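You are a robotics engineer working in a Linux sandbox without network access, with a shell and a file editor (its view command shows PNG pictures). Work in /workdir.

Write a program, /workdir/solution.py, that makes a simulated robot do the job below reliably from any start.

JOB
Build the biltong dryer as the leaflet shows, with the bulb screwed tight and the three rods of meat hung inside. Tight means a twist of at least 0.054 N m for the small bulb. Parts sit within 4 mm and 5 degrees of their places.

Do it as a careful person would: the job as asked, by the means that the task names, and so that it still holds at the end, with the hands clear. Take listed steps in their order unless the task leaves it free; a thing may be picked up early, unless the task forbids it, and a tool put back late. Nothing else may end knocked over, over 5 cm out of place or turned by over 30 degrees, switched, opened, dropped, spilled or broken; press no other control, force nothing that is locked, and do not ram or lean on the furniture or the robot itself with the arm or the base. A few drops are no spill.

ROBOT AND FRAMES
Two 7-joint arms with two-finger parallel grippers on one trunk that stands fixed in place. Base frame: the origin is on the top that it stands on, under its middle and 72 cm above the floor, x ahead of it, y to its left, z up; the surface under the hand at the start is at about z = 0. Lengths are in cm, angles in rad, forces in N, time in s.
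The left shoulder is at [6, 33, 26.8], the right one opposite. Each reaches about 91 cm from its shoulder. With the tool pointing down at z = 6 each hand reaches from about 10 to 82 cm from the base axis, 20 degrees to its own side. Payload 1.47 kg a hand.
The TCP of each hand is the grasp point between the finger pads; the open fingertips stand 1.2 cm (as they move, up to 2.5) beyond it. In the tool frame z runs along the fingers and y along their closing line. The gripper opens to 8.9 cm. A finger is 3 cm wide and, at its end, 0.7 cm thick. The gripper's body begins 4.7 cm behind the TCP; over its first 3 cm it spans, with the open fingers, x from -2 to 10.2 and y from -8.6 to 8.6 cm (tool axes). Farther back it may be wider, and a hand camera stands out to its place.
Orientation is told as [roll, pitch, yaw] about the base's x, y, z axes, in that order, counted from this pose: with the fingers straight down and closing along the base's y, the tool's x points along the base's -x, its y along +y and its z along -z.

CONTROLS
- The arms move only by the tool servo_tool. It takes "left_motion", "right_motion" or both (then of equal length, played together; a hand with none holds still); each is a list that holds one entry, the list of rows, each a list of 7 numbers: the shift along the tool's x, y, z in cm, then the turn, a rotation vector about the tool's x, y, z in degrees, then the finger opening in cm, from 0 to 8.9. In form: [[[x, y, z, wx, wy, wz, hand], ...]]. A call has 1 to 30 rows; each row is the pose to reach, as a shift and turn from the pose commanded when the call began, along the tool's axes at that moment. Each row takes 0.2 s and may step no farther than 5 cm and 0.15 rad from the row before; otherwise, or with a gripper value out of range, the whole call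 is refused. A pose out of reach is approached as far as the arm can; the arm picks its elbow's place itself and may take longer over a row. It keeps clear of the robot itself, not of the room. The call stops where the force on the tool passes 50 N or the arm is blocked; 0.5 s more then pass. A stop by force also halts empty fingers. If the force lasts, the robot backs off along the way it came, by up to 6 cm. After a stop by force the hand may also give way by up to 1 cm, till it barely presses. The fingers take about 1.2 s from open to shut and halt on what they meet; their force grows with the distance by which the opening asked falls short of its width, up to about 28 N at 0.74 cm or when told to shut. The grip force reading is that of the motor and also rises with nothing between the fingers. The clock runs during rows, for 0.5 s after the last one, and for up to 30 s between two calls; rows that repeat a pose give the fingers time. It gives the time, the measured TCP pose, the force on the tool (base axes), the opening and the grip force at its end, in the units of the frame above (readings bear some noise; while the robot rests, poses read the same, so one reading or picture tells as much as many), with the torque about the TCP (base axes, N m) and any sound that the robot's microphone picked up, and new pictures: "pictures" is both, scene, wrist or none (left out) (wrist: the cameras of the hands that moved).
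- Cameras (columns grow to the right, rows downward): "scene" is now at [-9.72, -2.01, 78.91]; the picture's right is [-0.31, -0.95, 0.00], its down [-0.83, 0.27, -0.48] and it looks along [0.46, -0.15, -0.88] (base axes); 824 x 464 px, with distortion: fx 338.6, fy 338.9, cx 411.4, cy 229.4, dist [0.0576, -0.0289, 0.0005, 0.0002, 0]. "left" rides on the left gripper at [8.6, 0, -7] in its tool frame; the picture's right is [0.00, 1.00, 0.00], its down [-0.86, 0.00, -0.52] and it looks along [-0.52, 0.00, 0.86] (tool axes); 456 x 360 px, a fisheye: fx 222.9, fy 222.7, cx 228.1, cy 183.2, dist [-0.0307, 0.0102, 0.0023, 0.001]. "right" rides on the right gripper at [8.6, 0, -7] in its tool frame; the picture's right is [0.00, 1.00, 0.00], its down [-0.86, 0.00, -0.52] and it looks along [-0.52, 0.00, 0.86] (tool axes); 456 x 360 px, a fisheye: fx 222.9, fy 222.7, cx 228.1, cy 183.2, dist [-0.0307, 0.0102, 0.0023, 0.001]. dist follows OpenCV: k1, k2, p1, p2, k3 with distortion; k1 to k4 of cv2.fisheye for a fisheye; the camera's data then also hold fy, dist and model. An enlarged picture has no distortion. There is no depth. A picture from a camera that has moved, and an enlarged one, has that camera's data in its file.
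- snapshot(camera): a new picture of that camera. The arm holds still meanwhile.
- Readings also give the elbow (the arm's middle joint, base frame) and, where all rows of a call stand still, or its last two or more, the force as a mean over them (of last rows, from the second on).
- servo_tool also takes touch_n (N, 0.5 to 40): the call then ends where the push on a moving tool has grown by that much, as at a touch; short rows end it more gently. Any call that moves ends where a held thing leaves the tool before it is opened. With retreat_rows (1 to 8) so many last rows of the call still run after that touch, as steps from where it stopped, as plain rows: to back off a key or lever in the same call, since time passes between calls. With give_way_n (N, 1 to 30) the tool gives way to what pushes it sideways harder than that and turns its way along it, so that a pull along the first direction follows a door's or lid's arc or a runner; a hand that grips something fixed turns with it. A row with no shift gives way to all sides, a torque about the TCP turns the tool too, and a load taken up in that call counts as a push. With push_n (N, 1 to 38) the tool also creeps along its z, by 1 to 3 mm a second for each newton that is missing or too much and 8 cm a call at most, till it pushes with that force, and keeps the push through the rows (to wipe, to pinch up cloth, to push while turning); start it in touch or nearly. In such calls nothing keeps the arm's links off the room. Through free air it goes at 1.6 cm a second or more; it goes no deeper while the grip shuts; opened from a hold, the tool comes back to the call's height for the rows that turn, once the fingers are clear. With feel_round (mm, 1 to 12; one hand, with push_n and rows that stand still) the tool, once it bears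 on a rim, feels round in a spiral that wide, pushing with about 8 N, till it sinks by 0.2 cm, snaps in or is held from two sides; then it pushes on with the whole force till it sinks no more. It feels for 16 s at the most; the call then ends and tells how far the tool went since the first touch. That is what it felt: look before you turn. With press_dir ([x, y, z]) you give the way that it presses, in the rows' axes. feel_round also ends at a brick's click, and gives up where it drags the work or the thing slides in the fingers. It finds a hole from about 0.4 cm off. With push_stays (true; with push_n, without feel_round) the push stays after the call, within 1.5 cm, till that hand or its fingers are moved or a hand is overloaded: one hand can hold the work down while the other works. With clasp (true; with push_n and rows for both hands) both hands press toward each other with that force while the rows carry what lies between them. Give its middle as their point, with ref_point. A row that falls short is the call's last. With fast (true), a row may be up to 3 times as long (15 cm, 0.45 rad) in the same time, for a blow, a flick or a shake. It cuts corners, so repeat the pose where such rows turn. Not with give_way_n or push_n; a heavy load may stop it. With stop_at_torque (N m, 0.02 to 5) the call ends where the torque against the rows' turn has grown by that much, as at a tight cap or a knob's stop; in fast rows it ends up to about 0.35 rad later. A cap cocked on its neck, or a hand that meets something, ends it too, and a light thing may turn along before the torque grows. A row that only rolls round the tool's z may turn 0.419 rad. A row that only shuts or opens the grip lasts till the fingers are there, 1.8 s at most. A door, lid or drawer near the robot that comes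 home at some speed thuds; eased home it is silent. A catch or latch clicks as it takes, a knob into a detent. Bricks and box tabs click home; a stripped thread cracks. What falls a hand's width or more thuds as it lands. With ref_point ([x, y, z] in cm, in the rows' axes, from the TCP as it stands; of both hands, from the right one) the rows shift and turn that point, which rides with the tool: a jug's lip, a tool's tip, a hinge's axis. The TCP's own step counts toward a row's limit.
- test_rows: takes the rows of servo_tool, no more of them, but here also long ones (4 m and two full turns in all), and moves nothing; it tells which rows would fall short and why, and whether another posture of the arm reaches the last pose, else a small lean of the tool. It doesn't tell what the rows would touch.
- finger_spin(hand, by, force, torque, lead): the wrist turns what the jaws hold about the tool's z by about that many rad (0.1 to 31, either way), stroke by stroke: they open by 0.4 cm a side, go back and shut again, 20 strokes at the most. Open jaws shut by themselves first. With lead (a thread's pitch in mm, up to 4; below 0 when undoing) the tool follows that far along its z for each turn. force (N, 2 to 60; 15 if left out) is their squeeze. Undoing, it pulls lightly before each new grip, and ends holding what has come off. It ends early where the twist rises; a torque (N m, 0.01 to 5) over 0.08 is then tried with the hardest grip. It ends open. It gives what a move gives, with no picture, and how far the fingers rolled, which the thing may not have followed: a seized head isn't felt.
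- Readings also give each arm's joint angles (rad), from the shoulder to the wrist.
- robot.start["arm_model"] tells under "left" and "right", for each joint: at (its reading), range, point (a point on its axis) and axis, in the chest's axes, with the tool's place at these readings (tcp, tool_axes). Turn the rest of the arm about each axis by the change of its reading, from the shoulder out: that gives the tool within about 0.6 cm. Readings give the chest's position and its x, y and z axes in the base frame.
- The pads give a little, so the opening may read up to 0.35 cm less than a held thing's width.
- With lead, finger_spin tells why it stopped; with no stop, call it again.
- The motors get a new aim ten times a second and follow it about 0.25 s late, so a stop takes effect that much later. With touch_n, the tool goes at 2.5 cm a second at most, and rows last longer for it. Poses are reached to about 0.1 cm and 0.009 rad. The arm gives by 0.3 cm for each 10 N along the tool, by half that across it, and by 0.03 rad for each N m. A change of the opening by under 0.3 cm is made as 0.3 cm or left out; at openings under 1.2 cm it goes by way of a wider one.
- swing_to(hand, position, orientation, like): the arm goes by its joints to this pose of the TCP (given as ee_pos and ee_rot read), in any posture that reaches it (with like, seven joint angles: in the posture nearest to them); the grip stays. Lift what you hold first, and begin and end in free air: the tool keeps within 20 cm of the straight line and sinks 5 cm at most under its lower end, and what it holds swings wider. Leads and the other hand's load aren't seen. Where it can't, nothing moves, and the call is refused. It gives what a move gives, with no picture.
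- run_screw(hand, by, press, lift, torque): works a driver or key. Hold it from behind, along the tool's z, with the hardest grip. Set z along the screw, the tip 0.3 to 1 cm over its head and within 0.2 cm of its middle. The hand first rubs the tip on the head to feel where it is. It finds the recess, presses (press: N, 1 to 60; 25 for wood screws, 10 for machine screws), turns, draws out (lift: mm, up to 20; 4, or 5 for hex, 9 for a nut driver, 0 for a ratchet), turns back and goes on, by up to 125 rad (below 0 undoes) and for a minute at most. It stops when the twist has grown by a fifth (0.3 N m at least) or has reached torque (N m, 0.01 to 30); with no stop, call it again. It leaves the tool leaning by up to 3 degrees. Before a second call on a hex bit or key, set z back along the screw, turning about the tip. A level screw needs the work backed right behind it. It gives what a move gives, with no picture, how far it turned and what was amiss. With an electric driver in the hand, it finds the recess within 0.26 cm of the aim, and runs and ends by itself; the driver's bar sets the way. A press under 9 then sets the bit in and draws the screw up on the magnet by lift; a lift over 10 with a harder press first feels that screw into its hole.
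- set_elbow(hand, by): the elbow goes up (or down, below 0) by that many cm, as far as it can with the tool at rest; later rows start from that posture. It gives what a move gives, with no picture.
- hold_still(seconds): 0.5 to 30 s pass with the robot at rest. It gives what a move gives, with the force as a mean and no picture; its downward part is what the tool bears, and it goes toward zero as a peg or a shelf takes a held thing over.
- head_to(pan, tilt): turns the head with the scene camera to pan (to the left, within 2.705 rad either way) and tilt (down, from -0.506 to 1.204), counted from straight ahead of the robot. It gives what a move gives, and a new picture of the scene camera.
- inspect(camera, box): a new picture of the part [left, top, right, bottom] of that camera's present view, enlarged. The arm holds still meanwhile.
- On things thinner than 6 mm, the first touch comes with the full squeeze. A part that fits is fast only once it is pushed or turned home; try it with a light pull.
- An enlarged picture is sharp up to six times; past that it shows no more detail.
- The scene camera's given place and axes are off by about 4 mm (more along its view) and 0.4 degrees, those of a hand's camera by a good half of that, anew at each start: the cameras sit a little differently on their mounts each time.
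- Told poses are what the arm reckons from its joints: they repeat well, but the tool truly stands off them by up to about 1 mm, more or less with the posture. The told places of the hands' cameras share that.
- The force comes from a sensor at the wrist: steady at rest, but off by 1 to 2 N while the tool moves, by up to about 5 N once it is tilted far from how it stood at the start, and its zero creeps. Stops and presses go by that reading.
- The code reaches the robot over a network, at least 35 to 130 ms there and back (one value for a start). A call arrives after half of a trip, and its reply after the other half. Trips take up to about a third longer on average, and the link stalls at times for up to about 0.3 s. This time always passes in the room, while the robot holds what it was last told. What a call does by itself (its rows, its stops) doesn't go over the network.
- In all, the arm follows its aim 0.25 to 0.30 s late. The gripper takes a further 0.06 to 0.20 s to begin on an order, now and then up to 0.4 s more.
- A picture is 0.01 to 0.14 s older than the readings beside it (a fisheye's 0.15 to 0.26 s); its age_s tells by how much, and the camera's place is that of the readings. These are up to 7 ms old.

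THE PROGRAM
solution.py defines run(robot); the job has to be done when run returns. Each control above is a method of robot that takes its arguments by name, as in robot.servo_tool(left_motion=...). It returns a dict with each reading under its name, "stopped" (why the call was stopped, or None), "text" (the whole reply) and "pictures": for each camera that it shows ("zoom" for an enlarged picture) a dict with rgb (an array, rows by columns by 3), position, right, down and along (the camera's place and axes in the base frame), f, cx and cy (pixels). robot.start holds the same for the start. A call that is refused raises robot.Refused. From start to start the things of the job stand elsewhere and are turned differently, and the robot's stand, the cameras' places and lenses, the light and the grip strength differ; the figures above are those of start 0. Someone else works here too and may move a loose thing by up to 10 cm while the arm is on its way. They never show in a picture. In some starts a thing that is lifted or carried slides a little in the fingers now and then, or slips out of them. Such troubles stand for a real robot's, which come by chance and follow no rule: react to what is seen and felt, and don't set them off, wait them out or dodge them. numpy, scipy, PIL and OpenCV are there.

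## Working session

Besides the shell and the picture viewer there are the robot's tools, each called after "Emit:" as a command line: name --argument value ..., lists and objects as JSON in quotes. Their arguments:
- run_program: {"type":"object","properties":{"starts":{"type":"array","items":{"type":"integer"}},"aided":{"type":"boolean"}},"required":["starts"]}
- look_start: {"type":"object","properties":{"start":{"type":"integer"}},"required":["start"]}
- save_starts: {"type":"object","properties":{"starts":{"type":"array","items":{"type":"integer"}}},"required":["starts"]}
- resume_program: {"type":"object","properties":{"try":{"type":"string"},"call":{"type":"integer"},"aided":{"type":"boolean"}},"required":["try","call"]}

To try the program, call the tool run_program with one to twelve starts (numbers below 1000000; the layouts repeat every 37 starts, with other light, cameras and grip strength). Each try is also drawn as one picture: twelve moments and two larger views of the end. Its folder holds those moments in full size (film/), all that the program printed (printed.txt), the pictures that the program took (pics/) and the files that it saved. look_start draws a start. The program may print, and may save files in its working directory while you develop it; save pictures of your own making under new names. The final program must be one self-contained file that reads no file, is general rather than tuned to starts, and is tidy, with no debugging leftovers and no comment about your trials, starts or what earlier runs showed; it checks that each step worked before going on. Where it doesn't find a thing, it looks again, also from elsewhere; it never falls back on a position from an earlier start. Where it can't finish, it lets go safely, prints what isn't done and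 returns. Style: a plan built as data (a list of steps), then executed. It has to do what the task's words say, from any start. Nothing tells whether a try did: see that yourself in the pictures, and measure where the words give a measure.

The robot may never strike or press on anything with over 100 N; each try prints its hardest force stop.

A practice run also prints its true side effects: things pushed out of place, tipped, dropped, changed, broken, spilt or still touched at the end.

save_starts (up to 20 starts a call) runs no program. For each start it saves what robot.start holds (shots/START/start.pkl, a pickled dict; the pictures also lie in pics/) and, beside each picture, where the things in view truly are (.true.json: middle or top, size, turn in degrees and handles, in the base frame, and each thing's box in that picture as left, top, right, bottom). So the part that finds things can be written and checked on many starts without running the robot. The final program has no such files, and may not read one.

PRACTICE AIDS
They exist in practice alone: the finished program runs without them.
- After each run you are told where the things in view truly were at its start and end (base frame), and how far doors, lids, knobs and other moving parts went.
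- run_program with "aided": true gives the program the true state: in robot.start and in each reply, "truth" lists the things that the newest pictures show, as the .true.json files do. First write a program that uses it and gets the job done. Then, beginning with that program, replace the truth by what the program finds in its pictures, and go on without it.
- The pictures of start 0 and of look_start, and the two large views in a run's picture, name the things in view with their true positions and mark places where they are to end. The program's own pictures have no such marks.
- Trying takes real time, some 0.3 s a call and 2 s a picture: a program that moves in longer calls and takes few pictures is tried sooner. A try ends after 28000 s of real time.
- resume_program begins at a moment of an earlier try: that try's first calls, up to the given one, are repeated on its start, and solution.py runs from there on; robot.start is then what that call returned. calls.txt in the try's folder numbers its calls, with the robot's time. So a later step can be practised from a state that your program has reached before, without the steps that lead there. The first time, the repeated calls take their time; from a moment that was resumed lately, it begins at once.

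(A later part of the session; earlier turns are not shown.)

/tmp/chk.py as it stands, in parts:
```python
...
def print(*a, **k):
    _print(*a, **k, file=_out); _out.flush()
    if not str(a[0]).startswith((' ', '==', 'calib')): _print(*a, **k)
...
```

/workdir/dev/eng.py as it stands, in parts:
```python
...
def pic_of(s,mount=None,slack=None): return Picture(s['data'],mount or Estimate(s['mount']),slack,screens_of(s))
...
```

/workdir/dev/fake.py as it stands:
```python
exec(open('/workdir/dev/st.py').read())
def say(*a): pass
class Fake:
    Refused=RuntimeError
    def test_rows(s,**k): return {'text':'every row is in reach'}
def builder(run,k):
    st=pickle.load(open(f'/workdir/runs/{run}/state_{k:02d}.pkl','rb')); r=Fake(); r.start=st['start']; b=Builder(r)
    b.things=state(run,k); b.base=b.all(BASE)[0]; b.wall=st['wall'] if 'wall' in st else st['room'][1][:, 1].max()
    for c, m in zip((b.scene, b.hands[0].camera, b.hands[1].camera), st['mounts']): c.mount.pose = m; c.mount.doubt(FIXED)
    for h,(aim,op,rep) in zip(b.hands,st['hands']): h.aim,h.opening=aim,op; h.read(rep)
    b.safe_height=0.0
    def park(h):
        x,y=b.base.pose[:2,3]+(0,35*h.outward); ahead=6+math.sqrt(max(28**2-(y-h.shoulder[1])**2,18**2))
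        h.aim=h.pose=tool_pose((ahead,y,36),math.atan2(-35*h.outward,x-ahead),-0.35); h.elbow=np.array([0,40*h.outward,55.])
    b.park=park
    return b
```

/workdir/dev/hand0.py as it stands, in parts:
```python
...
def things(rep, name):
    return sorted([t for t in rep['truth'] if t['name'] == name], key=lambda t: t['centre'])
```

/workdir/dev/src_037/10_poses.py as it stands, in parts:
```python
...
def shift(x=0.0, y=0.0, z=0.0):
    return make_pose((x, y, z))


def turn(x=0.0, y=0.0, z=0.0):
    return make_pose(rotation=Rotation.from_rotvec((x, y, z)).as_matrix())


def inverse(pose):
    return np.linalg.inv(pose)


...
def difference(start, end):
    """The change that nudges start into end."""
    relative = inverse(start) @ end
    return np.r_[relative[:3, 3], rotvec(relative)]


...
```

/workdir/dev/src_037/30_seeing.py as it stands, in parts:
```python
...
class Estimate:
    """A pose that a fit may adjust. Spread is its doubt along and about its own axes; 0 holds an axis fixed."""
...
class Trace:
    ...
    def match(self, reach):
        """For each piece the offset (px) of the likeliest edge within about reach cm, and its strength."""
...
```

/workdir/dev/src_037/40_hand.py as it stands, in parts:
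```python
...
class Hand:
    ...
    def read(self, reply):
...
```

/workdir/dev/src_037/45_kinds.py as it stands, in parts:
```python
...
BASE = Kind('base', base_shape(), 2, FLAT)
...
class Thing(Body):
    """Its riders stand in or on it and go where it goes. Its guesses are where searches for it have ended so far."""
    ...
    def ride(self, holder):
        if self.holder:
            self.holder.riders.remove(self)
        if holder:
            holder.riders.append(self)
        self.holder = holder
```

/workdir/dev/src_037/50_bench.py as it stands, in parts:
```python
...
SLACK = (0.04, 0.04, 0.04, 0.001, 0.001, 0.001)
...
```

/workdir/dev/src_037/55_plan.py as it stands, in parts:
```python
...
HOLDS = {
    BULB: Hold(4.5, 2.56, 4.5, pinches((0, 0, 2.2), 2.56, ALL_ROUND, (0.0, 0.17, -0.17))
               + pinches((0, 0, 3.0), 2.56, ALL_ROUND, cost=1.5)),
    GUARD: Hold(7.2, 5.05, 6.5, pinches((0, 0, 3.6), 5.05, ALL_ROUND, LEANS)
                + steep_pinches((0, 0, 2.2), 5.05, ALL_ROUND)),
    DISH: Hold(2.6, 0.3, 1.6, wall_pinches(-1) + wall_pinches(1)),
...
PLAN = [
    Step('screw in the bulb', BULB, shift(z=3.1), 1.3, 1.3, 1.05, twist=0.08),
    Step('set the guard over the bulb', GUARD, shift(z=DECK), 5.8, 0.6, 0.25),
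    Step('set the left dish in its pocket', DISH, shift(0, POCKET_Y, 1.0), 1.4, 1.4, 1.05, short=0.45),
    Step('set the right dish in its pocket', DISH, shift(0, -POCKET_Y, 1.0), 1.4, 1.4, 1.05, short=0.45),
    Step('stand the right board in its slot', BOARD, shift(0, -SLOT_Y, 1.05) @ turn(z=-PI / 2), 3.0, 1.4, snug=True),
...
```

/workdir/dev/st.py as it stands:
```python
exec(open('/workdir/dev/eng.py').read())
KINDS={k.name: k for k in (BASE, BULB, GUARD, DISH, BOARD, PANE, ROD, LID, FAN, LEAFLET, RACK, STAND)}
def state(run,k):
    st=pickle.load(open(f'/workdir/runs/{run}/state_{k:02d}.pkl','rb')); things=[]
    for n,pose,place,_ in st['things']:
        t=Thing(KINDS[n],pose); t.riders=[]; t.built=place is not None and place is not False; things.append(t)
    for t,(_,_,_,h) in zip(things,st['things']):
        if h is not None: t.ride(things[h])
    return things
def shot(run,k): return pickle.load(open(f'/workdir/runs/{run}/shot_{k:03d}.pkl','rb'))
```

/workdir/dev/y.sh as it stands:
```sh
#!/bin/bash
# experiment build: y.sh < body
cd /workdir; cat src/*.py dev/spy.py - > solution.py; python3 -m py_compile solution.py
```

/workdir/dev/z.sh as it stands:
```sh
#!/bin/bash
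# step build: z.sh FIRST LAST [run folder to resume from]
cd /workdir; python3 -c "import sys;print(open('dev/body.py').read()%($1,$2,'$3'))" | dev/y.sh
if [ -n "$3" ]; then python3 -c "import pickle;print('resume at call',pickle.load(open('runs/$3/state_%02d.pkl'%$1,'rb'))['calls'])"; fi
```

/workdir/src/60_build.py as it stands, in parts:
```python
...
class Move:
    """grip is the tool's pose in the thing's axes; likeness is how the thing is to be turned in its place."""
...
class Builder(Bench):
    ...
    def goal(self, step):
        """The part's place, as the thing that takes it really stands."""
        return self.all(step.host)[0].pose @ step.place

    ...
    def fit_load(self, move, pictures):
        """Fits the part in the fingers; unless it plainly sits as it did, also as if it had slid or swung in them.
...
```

```bash
cd /workdir && cat > dev/t53.py <<'EOF'
exec(open('/workdir/dev/fake.py').read())
import re,io,contextlib,os
b=builder('038_start68',0)
def stage(base,k):
    b.base=Thing(BASE,base); b.things=[b.base]
    for st in PLAN[:k]:
        t=Thing(st.kind,b.goal(st)); t.built=True; t.ride(b.base); b.things.append(t)
for run in sys.argv[1:]:
    k=None
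    for line in open(f'/workdir/runs/{run}/log.txt'):
        m=re.match(r'== step (\d+)',line)
        if m: k=int(m[1])
        m=re.match(r'\s+take (\w+)',line)
        if m: side=m[1]; first=True
        m=re.match(r'\s+sight \((\S+) (\S+) (\S+) y(\S+) t\S+ held (\S+) \[(.*?)\].* (\d+)$',line)
        if m and first:
            first=False
            if float(m[5])>0.68: continue
            stage(shift(*map(float,m.groups()[:3]))@turn(z=math.radians(float(m[4]))),k)
            n=int(m[7]); S=[shot(run,n+i) for i in range(3)]; P=[pic_of(s,slack=Estimate(np.eye(4),SLACK)) for s in S]
            hand=b.hands[side=='right']; hand.pose=S[0]['hands'][side][0]
            step=PLAN[k]; th=Thing(step.kind,shift(z=step.entry+1.2)@b.goal(step)); b.things.append(th)
            mv=Move(step,th,hand,HOLDS[step.kind],inverse(th.pose)@hand.pose)
            PLAIN=1
            f=io.StringIO()
            with contextlib.redirect_stdout(f): share,held=b.fit_load(mv,P)
            print(run,k,th.kind.name,'logged',m[5],'|',' '.join(l.split()[3] for l in f.getvalue().strip().split('\n')),'->',difference(hand.pose,held.pose)[[0,2,4]],np.array(m[6].split(),float)[[0,2,4]],flush=True)
EOF
timeout 560 python3 dev/t53.py 038_start60 022_start23 022_start24 022_start15 022_start16 022_start17 022_start19 022_start20 022_start21
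```

```text
038_start60 0 bulb logged 0.58 | 0.62 0.60 0.59 0.53 0.47 0.45 -> [-0.062 -0.035 -0.011] [-0.066  0.038  0.014]
038_start60 3 dish logged 0.53 | 0.41 0.39 0.62 0.34 0.62 0.35 -> [-0.33   0.521  0.368] [ 0.337 -2.261  0.026]
038_start60 3 dish logged 0.67 | 0.69 0.71 0.68 0.67 0.66 0.48 -> [0.001 0.196 0.011] [0.062 0.135 0.006]
022_start23 0 bulb logged 0.55 | 0.51 0.52 0.51 0.50 0.46 0.52 -> [-0.126  0.109 -0.027] [ 0.006  0.018 -0.021]
022_start23 2 dish logged 0.65 | 0.64 0.62 0.63 0.50 0.46 0.42 -> [ 0.098  0.12  -0.002] [-0.003  0.155  0.007]
022_start23 3 dish logged 0.38 | 0.51 0.38 0.59 0.39 0.62 0.40 -> [-0.335  0.835  0.359] [-1.081 -0.009  0.526]
022_start24 0 bulb logged 0.49 | 0.59 0.44 0.48 0.52 0.49 0.39 -> [ 0.125  0.108 -0.074] [ 0.305 -0.252  0.035]
022_start24 1 guard logged 0.65 | 0.68 0.68 0.68 0.53 0.51 0.42 -> [0.254 0.567 0.005] [0.131 0.526 0.004]
022_start24 2 dish logged 0.58 | 0.57 0.47 0.60 0.51 0.58 0.49 -> [-0.424  0.108 -0.001] [-0.679  0.458 -0.018]
022_start15 0 bulb logged 0.61 | 0.69 0.65 0.58 0.69 0.52 0.61 -> [ 0.183  0.049 -0.022] [ 0.123  0.067 -0.054]
022_start15 3 dish logged 0.65 | 0.70 0.65 0.63 0.48 0.59 0.49 -> [0.132 0.314 0.049] [0.092 0.308 0.054]
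022_start16 0 bulb logged 0.68 | 0.70 0.68 0.56 0.61 0.52 0.60 -> [ 0.141  0.101 -0.075] [ 0.144  0.027 -0.081]
022_start17 2 dish logged 0.63 | 0.64 0.66 0.53 0.65 0.53 0.60 -> [ 0.047 -0.035  0.007] [ 0.018  0.13  -0.018]
022_start17 3 dish logged 0.67 | 0.83 0.56 0.79 0.82 0.55 0.52 -> [ 0.07   0.056 -0.001] [ 0.148 -0.051  0.006]
022_start17 8 rod logged 0.68 | 0.79 0.66 0.53 0.59 0.57 0.56 -> [ 0.02   0.228 -0.012] [-0.132  0.184 -0.019]
022_start19 0 bulb logged 0.63 | 0.60 0.52 0.54 0.57 0.54 0.52 -> [ 0.208 -0.033 -0.019] [ 0.133 -0.038 -0.023]
022_start19 3 dish logged 0.64 | 0.74 0.46 0.53 0.75 0.51 0.50 -> [-0.014  0.071 -0.004] [-0.029  0.169 -0.008]
022_start20 0 bulb logged 0.61 | 0.59 0.55 0.52 0.59 0.51 0.55 -> [ 0.112  0.273 -0.031] [ 0.068  0.137 -0.026]
022_start20 2 dish logged 0.60 | 0.59 0.60 0.59 0.54 0.51 0.57 -> [-0.051  0.171  0.014] [-0.048  0.234 -0.015]
022_start20 3 dish logged 0.63 | 0.65 0.53 0.63 0.65 0.49 0.50 -> [-0.151 -0.453 -0.089] [ 0.056 -0.545 -0.083]
022_start20 3 dish logged 0.58 | 0.64 0.58 0.62 0.64 0.53 0.46 -> [ 0.129 -0.332  0.005] [ 0.068 -0.204 -0.019]
022_start21 0 bulb logged 0.59 | 0.60 0.45 0.56 0.52 0.46 0.48 -> [-0.055  0.124  0.01 ] [-0.038  0.158  0.01 ]
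022_start21 1 guard logged 0.68 | 0.70 0.54 0.69 0.55 0.46 0.51 -> [-0.102  0.122  0.015] [-0.013  0.121  0.02 ]
022_start21 2 dish logged 0.62 | 0.62 0.52 0.60 0.56 0.58 0.53 -> [ 0.043 -0.041  0.02 ] [0.093 0.02  0.016]
022_start21 3 dish logged 0.62 | 0.64 0.53 0.63 0.52 0.48 0.44 -> [-0.023  0.016  0.019] [-0.201  0.115  0.019]
```

```bash
cd /workdir; rm -f runs/036_*/shot_*.pkl runs/022_*/shot_*.pkl; for d in runs/037_* runs/036_*; do [ $d != runs/037_start68 ] && rm -rf $d/pics; done
dev/z.sh 0 13; du -sh runs; grep -c "" solution.py
```

```text
698M	runs
1913
```

Emit:
run_program --starts '[97,88,85,96,76,100,86,93,105,74,75,77]'

```text
start 97: the program ran to its end; ended at 842 s after 427 calls; force stops 0; side effects: none; picture: runs/040_start97/film.png
truly, at the start (base frame, cm): dryer base middle [31.0, -3.5, 2.2], turned -90.0 degrees; bulb guard middle [59.6, 31.7, 3.3], turned 101.0 degrees; drip dish middle [27.1, 48.8, 1.8], turned -27.0 degrees; end board middle [48.1, 33.0, 8.1], turned 180.0 degrees; window pane middle [39.5, 33.0, 7.4], turned -90.0 degrees; drip dish middle [17.9, 38.0, 1.7], turned 91.0 degrees; end board middle [52.7, 33.0, 8.1], turned 180.0 degrees; window pane middle [43.7, 33.0, 7.4], turned -90.0 degrees; rod of biltong middle [43.6, -43.2, 8.6], turned -96.0 degrees; rod of biltong middle [47.8, -43.6, 8.6], turned -96.0 degrees; rod of biltong middle [52.0, -44.0, 8.6], turned -96.0 degrees; dryer lid middle [25.7, -46.8, 2.2], turned 95.0 degrees; round fan middle [23.0, 25.2, 2.2], turned 155.0 degrees; small bulb middle [34.1, 29.0, 3.3], turned -90.0 degrees; biltong dryer leaflet middle [53.6, -3.8, 13.3], turned -88.0 degrees; panel rack middle [38.5, 33.0, 1.6], turned -90.0 degrees
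truly, at the end (base frame, cm): dryer base middle [31.0, -3.5, 2.2], turned -90.0 degrees; bulb guard middle [31.2, -3.5, 5.7], turned 41.0 degrees; drip dish middle [31.2, -10.4, 2.3], turned 90.0 degrees; end board middle [31.2, -15.0, 8.4], turned 90.0 degrees; drip dish middle [31.1, 3.3, 2.3], turned 90.0 degrees; end board middle [31.2, 8.0, 8.4], turned -90.0 degrees; window pane middle [25.7, -3.5, 9.1], turned -90.0 degrees; rod of biltong middle [28.0, -3.4, 10.2], turned 90.0 degrees; dryer lid middle [31.3, -3.6, 16.6], turned 90.0 degrees; round fan middle [31.3, -3.6, 18.3], turned 140.0 degrees; rod stand middle [38.4, -42.6, 7.1], turned -95.0 degrees; panel rack middle [38.5, 33.0, 1.6], turned -90.0 degrees

start 88: the program ran to its end; ended at 815 s after 450 calls; force stops 0; side effects: none; picture: runs/040_start88/film.png
truly, at the start (base frame, cm): dryer base middle [31.1, 6.5, 2.2], turned -90.0 degrees; bulb guard middle [34.2, 32.9, 4.0], turned -90.0 degrees; drip dish middle [11.4, 43.8, 1.3], turned -16.0 degrees; end board middle [49.0, 43.9, 8.1], turned -180.0 degrees; window pane middle [40.4, 43.9, 7.4], turned -90.0 degrees; drip dish middle [31.8, 58.9, 1.8], turned 99.0 degrees; end board middle [53.6, 43.9, 8.1], turned -180.0 degrees; window pane middle [44.6, 43.9, 7.4], turned -90.0 degrees; rod of biltong middle [53.7, -31.5, 8.6], turned -94.0 degrees; rod of biltong middle [57.9, -31.8, 8.6], turned -94.0 degrees; rod of biltong middle [62.1, -32.1, 8.6], turned -94.0 degrees; dryer lid middle [33.2, -34.6, 2.2], turned -103.0 degrees; round fan middle [26.4, 36.8, 2.2], turned -90.0 degrees; small bulb middle [35.0, 39.9, 3.3], turned -90.0 degrees; biltong dryer leaflet middle [53.5, 6.5, 13.3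], turned -90.0 degrees; panel rack middle [39.4, 43.9, 1.6], turned -90.0 degrees
truly, at the end (base frame, cm): dryer base middle [31.0, 6.5, 2.2], turned -90.0 degrees; bulb guard middle [31.2, 6.5, 5.7], turned -135.0 degrees; drip dish middle [31.1, 13.3, 2.3], turned -90.0 degrees; end board middle [31.1, -5.0, 8.4], turned 90.0 degrees; drip dish middle [31.2, -0.4, 2.3], turned 90.0 degrees; end board middle [31.2, 18.0, 8.4], turned -90.0 degrees; window pane middle [25.6, 6.5, 9.1], turned -90.0 degrees; rod of biltong middle [28.0, 6.5, 10.2], turned 90.0 degrees; dryer lid middle [31.2, 6.6, 16.6], turned -90.0 degrees; round fan middle [31.2, 6.6, 18.3], turned -150.0 degrees; panel rack middle [39.3, 43.9, 1.6], turned -90.0 degrees; rod stand middle [48.5, -31.2, 7.1], turned -94.0 degrees

start 85: the program ran to its end; ended at 808 s after 428 calls; force stops 0; side effects: none; picture: runs/040_start85/film.png
truly, at the start (base frame, cm): dryer base middle [31.0, -13.5, 2.2], turned -90.0 degrees; bulb guard middle [32.6, 4.6, 3.3], turned 174.0 degrees; drip dish middle [24.3, 34.7, 2.0], turned -54.0 degrees; end board middle [48.1, 23.0, 8.1], turned 180.0 degrees; window pane middle [39.5, 23.0, 7.4], turned -90.0 degrees; drip dish middle [26.8, 20.3, 2.0], turned -172.0 degrees; end board middle [52.7, 23.0, 8.1], turned 180.0 degrees; window pane middle [43.7, 23.0, 7.4], turned -90.0 degrees; rod of biltong middle [43.5, -50.0, 8.6], turned -90.0 degrees; rod of biltong middle [47.7, -50.0, 8.6], turned -90.0 degrees; rod of biltong middle [51.9, -50.0, 8.6], turned -90.0 degrees; dryer lid middle [26.3, -56.5, 2.3], turned 133.0 degrees; round fan middle [6.9, 22.4, 1.5], turned 86.0 degrees; small bulb middle [34.1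, 19.0, 3.3], turned -90.0 degrees; biltong dryer leaflet middle [53.5, -13.5, 13.3], turned -90.0 degrees; panel rack middle [38.5, 23.0, 1.6], turned -90.0 degrees
truly, at the end (base frame, cm): dryer base middle [31.1, -13.4, 2.2], turned -90.0 degrees; bulb guard middle [31.2, -13.4, 5.7], turned 159.0 degrees; drip dish middle [31.2, -6.6, 2.3], turned 90.0 degrees; end board middle [31.1, -24.9, 8.4], turned 90.0 degrees; drip dish middle [31.2, -20.3, 2.3], turned -90.0 degrees; end board middle [31.2, -1.9, 8.4], turned -90.0 degrees; window pane middle [25.6, -13.5, 9.1], turned -90.0 degrees; rod of biltong middle [28.1, -13.4, 10.2], turned 90.0 degrees; dryer lid middle [31.2, -13.4, 16.6], turned -90.0 degrees; round fan middle [31.2, -13.4, 18.3], turned 116.0 degrees; rod stand middle [38.3, -50.0, 7.1], turned -90.0 degrees; panel rack middle [38.4, 23.0, 1.6], turned -90.0 degrees

start 96: the program ran to its end; ended at 825 s after 458 calls; force stops 0; side effects: stick dryer does not stay where it was left; picture: runs/040_start96/film.png
truly, at the start (base frame, cm): dryer base middle [31.0, -13.5, 2.2], turned -90.0 degrees; bulb guard middle [6.1, 19.8, 3.3], turned -5.0 degrees; drip dish middle [30.3, 33.6, 2.0], turned -114.0 degrees; end board middle [48.1, 23.0, 8.1], turned 180.0 degrees; window pane middle [39.5, 23.0, 7.4], turned -90.0 degrees; drip dish middle [18.4, 34.3, 1.7], turned 36.0 degrees; end board middle [52.7, 23.0, 8.1], turned 180.0 degrees; window pane middle [43.7, 23.0, 7.4], turned -90.0 degrees; rod of biltong middle [43.1, -50.8, 8.6], turned -92.0 degrees; rod of biltong middle [47.3, -50.9, 8.6], turned -92.0 degrees; rod of biltong middle [51.5, -51.1, 8.6], turned -92.0 degrees; dryer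 lid middle [23.3, -57.2, 2.1], turned 144.0 degrees; round fan middle [26.8, 21.3, 2.2], turned -76.0 degrees; small bulb middle [34.1, 19.0, 3.3], turned -90.0 degrees; biltong dryer leaflet middle [53.5, -13.5, 13.3], turned -90.0 degrees; panel rack middle [38.5, 23.0, 1.6], turned -90.0 degrees
truly, at the end (base frame, cm): dryer base middle [31.0, -13.4, 2.2], turned -90.0 degrees; bulb guard middle [31.1, -13.4, 5.7], turned 25.0 degrees; drip dish middle [31.1, -20.3, 2.3], turned 90.0 degrees; end board middle [31.1, -24.9, 8.4], turned 90.0 degrees; drip dish middle [31.3, -6.6, 2.3], turned 90.0 degrees; end board middle [31.2, -2.0, 8.4], turned -90.0 degrees; window pane middle [25.6, -13.4, 9.1], turned 90.0 degrees; rod of biltong middle [28.0, -13.5, 10.2], turned 90.0 degrees; dryer lid middle [31.1, -13.5, 16.6], turned -90.0 degrees; round fan middle [31.2, -13.5, 18.3], turned -137.0 degrees; rod stand middle [38.0, -50.5, 7.1], turned -92.0 degrees; panel rack middle [38.4, 23.0, 1.6], turned -90.0 degrees
SLIP pane (43.93 22.99 17.01 y-0.2 t1.0) 511.7
slide the near pane down its grooves: the pane slipped from the fingers

start 76: the program ran to its end; ended at 560 s after 275 calls; force stops 0; side effects: none; picture: runs/040_start76/film.png
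truly, at the start (base frame, cm): dryer base middle [26.1, -8.5, 2.2], turned -90.0 degrees; bulb guard middle [56.9, 26.7, 3.3], turned 130.0 degrees; drip dish middle [22.3, 25.5, 2.0], turned 164.0 degrees; end board middle [43.1, 28.0, 8.1], turned 180.0 degrees; window pane middle [34.5, 28.0, 7.4], turned -90.0 degrees; drip dish middle [25.6, 48.0, 1.3], turned 72.0 degrees; end board middle [47.7, 28.0, 8.1], turned 180.0 degrees; window pane middle [38.7, 28.0, 7.4], turned -90.0 degrees; rod of biltong middle [37.4, -47.9, 8.6], turned -98.0 degrees; rod of biltong middle [41.6, -48.4, 8.6], turned -98.0 degrees; rod of biltong middle [45.7, -49.0, 8.6], turned -98.0 degrees; dryer lid middle [24.3, -46.0, 2.3], turned -98.0 degrees; round fan middle [4.4, 21.6, 1.5], turned -60.0 degrees; small bulb middle [29.1, 24.0, 3.3], turned -90.0 degrees; biltong dryer leaflet middle [48.5, -8.5, 13.3], turned -90.0 degrees; panel rack middle [33.5, 28.0, 1.6], turned -90.0 degrees
truly, at the end (base frame, cm): dryer base middle [26.0, -8.3, 2.2], turned -90.0 degrees; bulb guard middle [26.2, -8.2, 5.7], turned 66.0 degrees; drip dish middle [26.3, -1.4, 2.3], turned -90.0 degrees; end board middle [43.1, 28.0, 8.1], turned 180.0 degrees; window pane middle [34.5, 28.0, 7.4], turned -90.0 degrees; drip dish middle [110.6, 96.0, -70.7], turned -9.0 degrees; end board middle [47.7, 28.0, 8.1], turned 180.0 degrees; window pane middle [38.7, 28.0, 7.4], turned -90.0 degrees; rod of biltong middle [37.4, -47.9, 8.6], turned -98.0 degrees; rod of biltong middle [41.6, -48.4, 8.6], turned -98.0 degrees; rod of biltong middle [45.7, -49.0, 8.6], turned -98.0 degrees; dryer lid middle [24.3, -46.0, 2.3], turned -98.0 degrees; round fan middle [4.4, 21.6, 1.5], turned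 -60.0 degrees; rod stand middle [32.5, -47.2, 7.1], turned -98.0 degrees; panel rack middle [33.5, 28.0, 1.6], turned -90.0 degrees
set the left dish in its pocket: the dish was not where it had been
SLIP dish (25.84 47.27 16.00 y-20.7 t0.6) 397.3
set the right dish in its pocket: the dish slipped from the fingers
set the right dish in its pocket: the dish was not where it had been
GIVE UP 3 the dish is nowhere to be seen

start 100: the program ran to its end; ended at 883 s after 433 calls; force stops 0; side effects: none; picture: runs/040_start100/film.png
truly, at the start (base frame, cm): dryer base middle [26.0, -8.5, 2.2], turned -90.0 degrees; bulb guard middle [28.3, 17.0, 4.0], turned -90.0 degrees; drip dish middle [22.4, 42.9, 1.9], turned -139.0 degrees; end board middle [43.1, 28.0, 8.1], turned 180.0 degrees; window pane middle [34.5, 28.0, 7.4], turned -90.0 degrees; drip dish middle [22.3, 30.0, 2.0], turned -90.0 degrees; end board middle [47.7, 28.0, 8.1], turned 180.0 degrees; window pane middle [38.7, 28.0, 7.4], turned -90.0 degrees; rod of biltong middle [38.5, -45.0, 8.6], turned -90.0 degrees; rod of biltong middle [42.7, -45.0, 8.6], turned -90.0 degrees; rod of biltong middle [46.9, -45.0, 8.6], turned -90.0 degrees; dryer lid middle [28.0, -54.0, 2.3], turned -86.0 degrees; round fan middle [3.7, 21.8, 1.5], turned 158.0 degrees; small bulb middle [29.1, 24.0, 3.3], turned -90.0 degrees; biltong dryer leaflet middle [48.2, -8.6, 13.3], turned -90.0 degrees; panel rack middle [33.5, 28.0, 1.6], turned -90.0 degrees
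truly, at the end (base frame, cm): dryer base middle [26.0, -8.2, 2.2], turned -94.0 degrees; bulb guard middle [26.1, -8.2, 5.7], turned -124.0 degrees; drip dish middle [25.6, -15.0, 2.3], turned 86.0 degrees; end board middle [25.3, -19.7, 8.4], turned 86.0 degrees; drip dish middle [26.6, -1.5, 2.3], turned -94.0 degrees; end board middle [26.9, 3.3, 8.4], turned -94.0 degrees; window pane middle [20.6, -7.9, 9.1], turned -94.0 degrees; rod of biltong middle [22.9, -7.9, 10.2], turned 86.0 degrees; dryer lid middle [26.1, -8.2, 16.6], turned 86.0 degrees; round fan middle [26.1, -8.2, 18.3], turned -176.0 degrees; rod stand middle [33.4, -45.0, 7.1], turned -90.0 degrees; panel rack middle [33.5, 28.0, 1.6], turned -90.0 degrees

start 86: the program ran to its end; ended at 835 s after 443 calls; force stops 0; side effects: none; picture: runs/040_start86/film.png
truly, at the start (base frame, cm): dryer base middle [26.0, -8.5, 2.2], turned -90.0 degrees; bulb guard middle [28.7, 17.5, 4.0], turned -91.0 degrees; drip dish middle [26.8, 45.5, 1.7], turned 175.0 degrees; end board middle [43.6, 28.3, 8.1], turned 179.0 degrees; window pane middle [35.0, 28.4, 7.4], turned -91.0 degrees; drip dish middle [22.8, 30.6, 2.0], turned -91.0 degrees; end board middle [48.2, 28.3, 8.1], turned 179.0 degrees; window pane middle [39.2, 28.4, 7.4], turned -91.0 degrees; rod of biltong middle [36.1, -48.5, 8.6], turned -87.0 degrees; rod of biltong middle [40.3, -48.3, 8.6], turned -87.0 degrees; rod of biltong middle [44.5, -48.1, 8.6], turned -87.0 degrees; dryer lid middle [15.1, -53.7, 2.3], turned 157.0 degrees; round fan middle [16.4, 21.6, 1.9], turned -157.0 degrees; small bulb middle [29.6, 24.5, 3.3], turned -91.0 degrees; panel rack middle [34.0, 28.5, 1.6], turned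 -91.0 degrees; biltong dryer leaflet middle [49.9, -8.5, 13.3], turned -89.0 degrees
truly, at the end (base frame, cm): dryer base middle [26.0, -8.2, 2.2], turned -103.0 degrees; bulb guard middle [26.1, -8.1, 5.7], turned -119.0 degrees; drip dish middle [27.7, -1.5, 2.3], turned -103.0 degrees; end board middle [23.6, -19.4, 8.4], turned 77.0 degrees; window pane middle [31.5, -9.4, 9.1], turned -103.0 degrees; drip dish middle [24.7, -14.8, 2.3], turned -103.0 degrees; end board middle [28.7, 3.1, 8.4], turned -103.0 degrees; window pane middle [20.8, -6.9, 9.1], turned -103.0 degrees; rod of biltong middle [23.1, -7.4, 10.2], turned 77.0 degrees; dryer lid middle [26.1, -8.2, 16.6], turned -103.0 degrees; round fan middle [26.2, -8.2, 18.3], turned -170.0 degrees; rod stand middle [31.1, -48.7, 7.1], turned -87.0 degrees; panel rack middle [34.0, 28.5, 1.6], turned -91.0 degrees

start 93: the program ran to its end; ended at 873 s after 462 calls; force stops 0; side effects: stick dryer does not stay where it was left; picture: runs/040_start93/film.png
truly, at the start (base frame, cm): dryer base middle [31.0, -13.5, 2.2], turned -90.0 degrees; bulb guard middle [33.3, 13.1, 4.0], turned -91.0 degrees; drip dish middle [30.3, 39.8, 1.8], turned -134.0 degrees; end board middle [48.3, 23.9, 8.1], turned 179.0 degrees; window pane middle [39.7, 24.0, 7.4], turned -91.0 degrees; drip dish middle [10.6, 20.2, 1.3], turned 8.0 degrees; end board middle [52.9, 23.8, 8.1], turned 179.0 degrees; window pane middle [43.9, 24.0, 7.4], turned -91.0 degrees; rod of biltong middle [43.5, -50.0, 8.6], turned -90.0 degrees; rod of biltong middle [47.7, -50.0, 8.6], turned -90.0 degrees; rod of biltong middle [51.9, -50.0, 8.6], turned -90.0 degrees; dryer lid middle [28.3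, -57.3, 2.3], turned -112.0 degrees; round fan middle [6.7, 10.5, 1.5], turned -169.0 degrees; small bulb middle [34.3, 20.1, 3.3], turned -91.0 degrees; panel rack middle [38.7, 24.0, 1.6], turned -91.0 degrees; biltong dryer leaflet middle [54.1, -13.3, 13.3], turned -91.0 degrees
truly, at the end (base frame, cm): dryer base middle [31.0, -13.5, 2.2], turned -90.0 degrees; bulb guard middle [31.1, -13.4, 5.7], turned -121.0 degrees; drip dish middle [31.2, -6.7, 2.3], turned -90.0 degrees; end board middle [31.2, -25.0, 8.4], turned 90.0 degrees; drip dish middle [31.1, -20.3, 2.3], turned 90.0 degrees; end board middle [31.2, -2.0, 8.4], turned -90.0 degrees; window pane middle [25.7, -13.4, 9.1], turned -90.0 degrees; rod of biltong middle [28.3, -13.4, 10.2], turned 90.0 degrees; dryer lid middle [31.3, -13.5, 16.6], turned -90.0 degrees; round fan middle [31.3, -13.4, 18.3], turned -153.0 degrees; rod stand middle [38.4, -50.0, 7.1], turned -90.0 degrees; panel rack middle [38.5, 24.1, 1.6], turned -91.0 degrees
set the guard over the bulb: the guard was not where it had been

start 105: the program ran to its end; ended at 840 s after 721 calls; force stops 0; side effects: none; picture: runs/040_start105/film.png
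truly, at the start (base frame, cm): dryer base middle [31.0, -13.5, 2.2], turned -90.0 degrees; bulb guard middle [65.2, 15.6, 3.3], turned -138.0 degrees; drip dish middle [22.3, 38.7, 1.8], turned -52.0 degrees; end board middle [48.1, 23.0, 8.1], turned 180.0 degrees; window pane middle [39.5, 23.0, 7.4], turned -90.0 degrees; drip dish middle [25.7, 27.6, 2.0], turned -76.0 degrees; end board middle [52.7, 23.0, 8.1], turned 180.0 degrees; window pane middle [43.7, 23.0, 7.4], turned -90.0 degrees; rod of biltong middle [43.3, -51.2, 8.6], turned -91.0 degrees; rod of biltong middle [47.5, -51.3, 8.6], turned -91.0 degrees; rod of biltong middle [51.7, -51.4, 8.6], turned -91.0 degrees; dryer lid middle [27.7, -56.2, 2.3], turned 118.0 degrees; round fan middle [12.6, 16.9, 1.5], turned -180.0 degrees; small bulb middle [34.1, 19.0, 3.3], turned -90.0 degrees; biltong dryer leaflet middle [53.5, -13.5, 13.3], turned -90.0 degrees; panel rack middle [38.5, 23.0, 1.6], turned -90.0 degrees
truly, at the end (base frame, cm): dryer base middle [31.0, -13.4, 2.2], turned -90.0 degrees; bulb guard middle [31.1, -13.5, 5.7], turned 176.0 degrees; drip dish middle [31.1, -20.3, 2.3], turned -90.0 degrees; end board middle [31.2, -24.9, 8.4], turned 90.0 degrees; window pane middle [36.7, -13.4, 9.1], turned -90.0 degrees; drip dish middle [31.2, -6.7, 2.3], turned -90.0 degrees; end board middle [31.2, -1.9, 8.4], turned -90.0 degrees; window pane middle [52.0, 22.9, 3.3], turned -90.0 degrees; rod of biltong middle [43.3, -51.2, 8.6], turned -91.0 degrees; rod of biltong middle [47.5, -51.3, 8.6], turned -91.0 degrees; rod of biltong middle [51.7, -51.4, 8.6], turned -91.0 degrees; dryer lid middle [27.7, -56.2, 2.3], turned 118.0 degrees; round fan middle [12.6, 16.9, 1.5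], turned -180.0 degrees; rod stand middle [38.3, -51.1, 7.1], turned -91.0 degrees; panel rack middle [38.5, 23.0, 1.6], turned -90.0 degrees
set the guard over the bulb: the guard was not where it had been
set the guard over the bulb: the way to the dryer was blocked
SLIP pane (43.75 22.82 15.08 y0.4 t0.3) 677.9
slide the near pane down its grooves: the pane slipped from the fingers
slide the near pane down its grooves: the pane was not where it had been
GIVE UP 7 the pane is nowhere to be seen

start 74: the program ran to its end; ended at 836 s after 429 calls; force stops 0; side effects: none; picture: runs/040_start74/film.png
truly, at the start (base frame, cm): dryer base middle [31.0, -13.5, 2.2], turned -90.0 degrees; bulb guard middle [14.9, 19.5, 3.3], turned 173.0 degrees; drip dish middle [19.7, 35.7, 1.7], turned -165.0 degrees; end board middle [48.1, 23.0, 8.1], turned 180.0 degrees; window pane middle [39.5, 23.0, 7.4], turned -90.0 degrees; drip dish middle [32.5, 38.8, 1.8], turned 174.0 degrees; end board middle [52.7, 23.0, 8.1], turned 180.0 degrees; window pane middle [43.7, 23.0, 7.4], turned -90.0 degrees; rod of biltong middle [44.6, -51.1, 8.6], turned -88.0 degrees; rod of biltong middle [48.8, -51.0, 8.6], turned -88.0 degrees; rod of biltong middle [53.0, -50.8, 8.6], turned -88.0 degrees; dryer lid middle [23.8, -55.3, 2.3], turned -5.0 degrees; round fan middle [25.5, 16.0, 2.2], turned -90.0 degrees; small bulb middle [34.1, 19.0, 3.3], turned -90.0 degrees; biltong dryer leaflet middle [53.3, -14.1, 13.3], turned -89.0 degrees; panel rack middle [38.5, 23.0, 1.6], turned -90.0 degrees
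truly, at the end (base frame, cm): dryer base middle [31.0, -13.5, 2.2], turned -90.0 degrees; bulb guard middle [31.2, -13.5, 5.7], turned 174.0 degrees; drip dish middle [31.2, -6.7, 2.3], turned 90.0 degrees; end board middle [31.1, -25.0, 8.4], turned 90.0 degrees; drip dish middle [31.1, -20.4, 2.3], turned 90.0 degrees; end board middle [31.1, -2.0, 8.4], turned -90.0 degrees; window pane middle [25.6, -13.5, 9.1], turned -90.0 degrees; rod of biltong middle [27.9, -13.5, 10.2], turned 90.0 degrees; dryer lid middle [31.2, -13.6, 16.6], turned 90.0 degrees; round fan middle [31.2, -13.5, 18.3], turned -135.0 degrees; rod stand middle [39.6, -51.3, 7.1], turned -88.0 degrees; panel rack middle [38.5, 23.0, 1.6], turned -90.0 degrees

start 75: the program ran to its end; ended at 850 s after 444 calls; force stops 0; side effects: none; picture: runs/040_start75/film.png
truly, at the start (base frame, cm): dryer base middle [31.1, -13.5, 2.2], turned -90.0 degrees; bulb guard middle [61.7, 23.4, 3.3], turned -132.0 degrees; drip dish middle [26.2, 39.8, 1.7], turned -177.0 degrees; end board middle [48.1, 23.0, 8.1], turned -180.0 degrees; window pane middle [39.5, 23.0, 7.4], turned -90.0 degrees; drip dish middle [27.6, 29.1, 2.0], turned 97.0 degrees; end board middle [52.7, 23.0, 8.1], turned -180.0 degrees; window pane middle [43.7, 23.0, 7.4], turned -90.0 degrees; rod of biltong middle [36.4, -54.0, 8.6], turned -89.0 degrees; rod of biltong middle [40.6, -54.0, 8.6], turned -89.0 degrees; rod of biltong middle [44.8, -53.9, 8.6], turned -89.0 degrees; dryer lid middle [16.5, -60.1, 2.3], turned -23.0 degrees; round fan middle [18.9, 16.8, 1.5], turned 45.0 degrees; small bulb middle [34.1, 19.0, 3.3], turned -90.0 degrees; biltong dryer leaflet middle [55.7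, -14.8, 13.3], turned -87.0 degrees; panel rack middle [38.5, 23.0, 1.6], turned -90.0 degrees
truly, at the end (base frame, cm): dryer base middle [31.0, -13.4, 2.2], turned -90.0 degrees; bulb guard middle [31.2, -13.3, 5.7], turned -177.0 degrees; drip dish middle [31.2, -20.2, 2.3], turned 90.0 degrees; end board middle [31.1, -24.9, 8.4], turned 90.0 degrees; drip dish middle [31.1, -6.6, 2.3], turned -90.0 degrees; end board middle [31.2, -1.9, 8.4], turned -90.0 degrees; window pane middle [25.6, -13.4, 9.1], turned -90.0 degrees; rod of biltong middle [27.9, -13.4, 10.2], turned 90.0 degrees; dryer lid middle [31.2, -13.4, 16.6], turned 90.0 degrees; round fan middle [31.2, -13.4, 18.3], turned 0.0 degrees; rod stand middle [31.3, -54.1, 7.1], turned -89.0 degrees; panel rack middle [38.4, 23.0, 1.6], turned -90.0 degrees
SLIP dish (25.84 27.96 6.69 y6.1 t0.3) 324.6
set the left dish in its pocket: the dish slipped from the fingers

start 77: the program ran to its end; ended at 303 s after 110 calls; force stops 0; side effects: none; picture: runs/040_start77/film.png
truly, at the start (base frame, cm): dryer base middle [31.0, -13.5, 2.2], turned -90.0 degrees; bulb guard middle [11.3, 20.9, 3.3], turned -50.0 degrees; drip dish middle [23.9, 37.5, 1.9], turned 76.0 degrees; end board middle [48.1, 23.0, 8.1], turned 180.0 degrees; window pane middle [39.5, 23.0, 7.4], turned -90.0 degrees; drip dish middle [27.3, 25.0, 2.0], turned -90.0 degrees; end board middle [52.7, 23.0, 8.1], turned 180.0 degrees; window pane middle [43.7, 23.0, 7.4], turned -90.0 degrees; rod of biltong middle [42.3, -54.1, 8.6], turned -81.0 degrees; rod of biltong middle [46.5, -53.5, 8.6], turned -81.0 degrees; rod of biltong middle [50.6, -52.8, 8.6], turned -81.0 degrees; dryer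 lid middle [29.3, -56.2, 2.3], turned -81.0 degrees; round fan middle [25.5, 16.0, 2.2], turned -90.0 degrees; small bulb middle [34.1, 19.0, 3.3], turned -90.0 degrees; biltong dryer leaflet middle [54.0, -15.0, 13.3], turned -87.0 degrees; panel rack middle [38.5, 23.0, 1.6], turned -90.0 degrees
truly, at the end (base frame, cm): dryer base middle [31.0, -13.5, 2.2], turned -90.0 degrees; bulb guard middle [11.3, 20.9, 3.3], turned -50.0 degrees; drip dish middle [23.9, 37.5, 1.9], turned 76.0 degrees; end board middle [48.1, 23.0, 8.1], turned 180.0 degrees; window pane middle [39.5, 23.0, 7.4], turned -90.0 degrees; drip dish middle [27.3, 25.0, 2.0], turned -90.0 degrees; end board middle [52.7, 23.0, 8.1], turned 180.0 degrees; window pane middle [43.7, 23.0, 7.4], turned -90.0 degrees; rod of biltong middle [42.3, -54.1, 8.6], turned -81.0 degrees; rod of biltong middle [46.5, -53.5, 8.6], turned -81.0 degrees; rod of biltong middle [50.6, -52.8, 8.6], turned -81.0 degrees; dryer lid middle [29.3, -56.2, 2.3], turned -81.0 degrees; round fan middle [25.5, 16.0, 2.2], turned -90.0 degrees; small bulb middle [31.2, -13.5, 5.5], turned -99.0 degrees; rod stand middle [37.4, -54.9, 7.1], turned -81.0 degrees; panel rack middle [38.5, 23.0, 1.6], turned -90.0 degrees
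GIVE UP 0 the bulb does not get tight
```

```bash
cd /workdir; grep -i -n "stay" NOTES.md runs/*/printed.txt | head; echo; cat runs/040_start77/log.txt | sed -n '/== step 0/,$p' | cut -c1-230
```

```text
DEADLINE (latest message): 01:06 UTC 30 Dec
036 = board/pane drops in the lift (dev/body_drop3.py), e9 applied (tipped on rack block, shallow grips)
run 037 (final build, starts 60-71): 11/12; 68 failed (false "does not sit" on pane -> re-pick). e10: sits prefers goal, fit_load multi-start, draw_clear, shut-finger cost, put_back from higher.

== step 0 screw in the bulb calls 46 cpu 49 [-0.33, -0.41]
  take left (34.12 19.03 5.76 y29.9 t9.9) put (31.24 -13.51 8.04 y-0.1 t9.7)
   elbow left [ 1.19 42.11 54.71] -0.347 None
   examine rack 0.67 (38.53 23.04 0.06 y-0.1 t0.1) -> (38.56 23.03 0.10 y-0.1 t0.1) 17
   examine bulb 0.73 (34.15 19.03 0.89 y-0.1 t0.1) -> (34.19 19.10 0.89 y-0.1 t0.1) 16
   examine bulb 0.68 (34.19 19.10 0.89 y-0.1 t0.1) -> (34.20 19.10 0.87 y-0.1 t0.2) 19
   near 0.55
   gripped 120.0 [34.24, 19.12, 5.77] F [0.5, 0.1, 0.1] T [-0.01, 0.1, 0.0] w 2.57   
   examine bulb 0.66 (34.20 19.10 0.87 y-0.1 t0.2) -> (34.15 19.02 0.93 y-0.1 t0.2) 20
   base 0.90 (31.30 -13.52 0.09 y-0.1 t0.0)
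    load 0 0 0.50 [ 0.036 -0.005 -0.3    0.001 -0.024 -0.   ]
    load 2 0 0.46 [-0.426 -0.003  1.31   0.001 -0.059 -0.   ]
    load 0.6 0.3 0.55 [-0.517  0.002 -0.029  0.001  0.281 -0.   ]
    load 0.6 -0.3 0.59 [ 0.608 -0.005 -0.597  0.001 -0.193 -0.   ]
    load 0.6 0.6 0.55 [-0.732 -0.     0.081  0.001  0.39  -0.001]
    load 0.6 -0.6 0.47 [ 1.148 -0.005  0.628  0.    -0.647  0.   ]
   sight (31.31 -13.53 0.10 y-0.1 t0.0) held 0.53 [ 0.407  0.006 -0.367 -0.001 -0.197  0.   ] ['0.61', '0.00', '1.00'] 21
   stop 136.5 [31.72, -13.55, 8.8] F [0.2, -0.1, 0.0] T [0.01, -0.03, 0.0] w 2.51 the force on the tool changed by as much  
   lowered to 1.06 (0, 0)
   base 0.91 (31.28 -13.48 0.09 y-0.0 t0.0)
    load 0 0 0.61 [ 0.047 -0.021 -0.072  0.002  0.031 -0.   ]
    load 2 0 0.56 [-0.366 -0.004  0.893  0.    -0.092 -0.   ]
    load 0.6 0.3 0.57 [-0.243  0.005 -0.021 -0.     0.241  0.   ]
    load 0.6 -0.3 0.62 [ 0.211  0.005  0.4   -0.001 -0.25  -0.   ]
    load 0.6 0.6 0.50 [ 0.134 -0.017  0.419  0.002  0.558 -0.001]
    load 0.6 -0.6 0.48 [ 0.149  0.001  0.327 -0.    -0.59  -0.   ]
   sight (31.28 -13.48 0.09 y-0.0 t0.0) held 0.61 [-0.025 -0.018 -0.03   0.001  0.032 -0.   ] ['0.62', '0.83', '0.92'] 24
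   stop 148.3 [31.72, -13.48, 8.67] F [1.6, -0.5, 0.2] T [-0.01, -0.06, 0.0] w 2.51 the force on the tool changed by as much  
   lowered to 0.97 (0, 0)
   spin None 6.004 (31.30 -13.55 9.47 y134.4 t0.0) [1.122, 0.363, -0.052, 1.972, 0.026, 0.806, 0.26] 184.3
   spin None 6.004 (31.25 -13.47 9.28 y-29.4 t0.3) [0.408, 0.469, 0.724, 1.97, -0.415, 0.845, -2.297] 205.4
   elbow left [18.2  22.21 51.7 ] 0.562 None
   spin None 6.004 (31.25 -13.48 9.24 y-13.1 t0.3) [0.449, 0.459, 0.681, 1.967, -0.389, 0.845, -2.028] 235.9
   elbow left [17.9  22.02 51.68] 0.532 None
   spin the grip shut on nothing 0.541 (31.35 -13.69 10.47 y0.6 t0.5) [0.581, 0.405, 0.532, 1.95, -0.257, 0.859, -1.883] 253.6
   elbow left [14.2  20.29 52.41] 0.126 None
   spin the jaws are shut, and hold nothing 0.0 (31.25 -13.52 10.48 y0.5 t0.3) [0.955, 0.346, 0.126, 1.972, -0.059, 0.822, -2.018] 258.9
   spin the jaws are shut, and hold nothing 0.0 (31.25 -13.52 10.47 y0.5 t0.3) [0.955, 0.346, 0.126, 1.972, -0.059, 0.822, -2.018] 262.9
   spin the jaws are shut, and hold nothing 0.0 (31.33 -13.42 10.47 y0.5 t0.3) [0.953, 0.349, 0.127, 1.965, -0.058, 0.836, -2.023] 266.9
   spin the jaws are shut, and hold nothing 0.0 (31.31 -13.55 10.45 y0.5 t0.3) [0.953, 0.353, 0.129, 1.962, -0.058, 0.836, -2.021] 271.2
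   spin the jaws are shut, and hold nothing 0.0 (31.27 -13.47 10.52 y0.5 t0.2) [0.956, 0.346, 0.127, 1.969, -0.065, 0.829, -2.014] 275.3
   spin the jaws are shut, and hold nothing 0.0 (31.20 -13.45 10.51 y0.5 t0.4) [0.951, 0.34, 0.131, 1.979, -0.058, 0.817, -2.019] 279.3
   spin the jaws are shut, and hold nothing 0.0 (31.30 -13.48 10.46 y0.5 t0.3) [0.951, 0.351, 0.131, 1.962, -0.059, 0.838, -2.021] 283.3
   spin the jaws are shut, and hold nothing 0.0 (31.37 -13.49 10.51 y0.5 t0.3) [0.953, 0.347, 0.129, 1.965, -0.065, 0.833, -2.016] 287.3
GIVE UP 0 the bulb does not get tight
```

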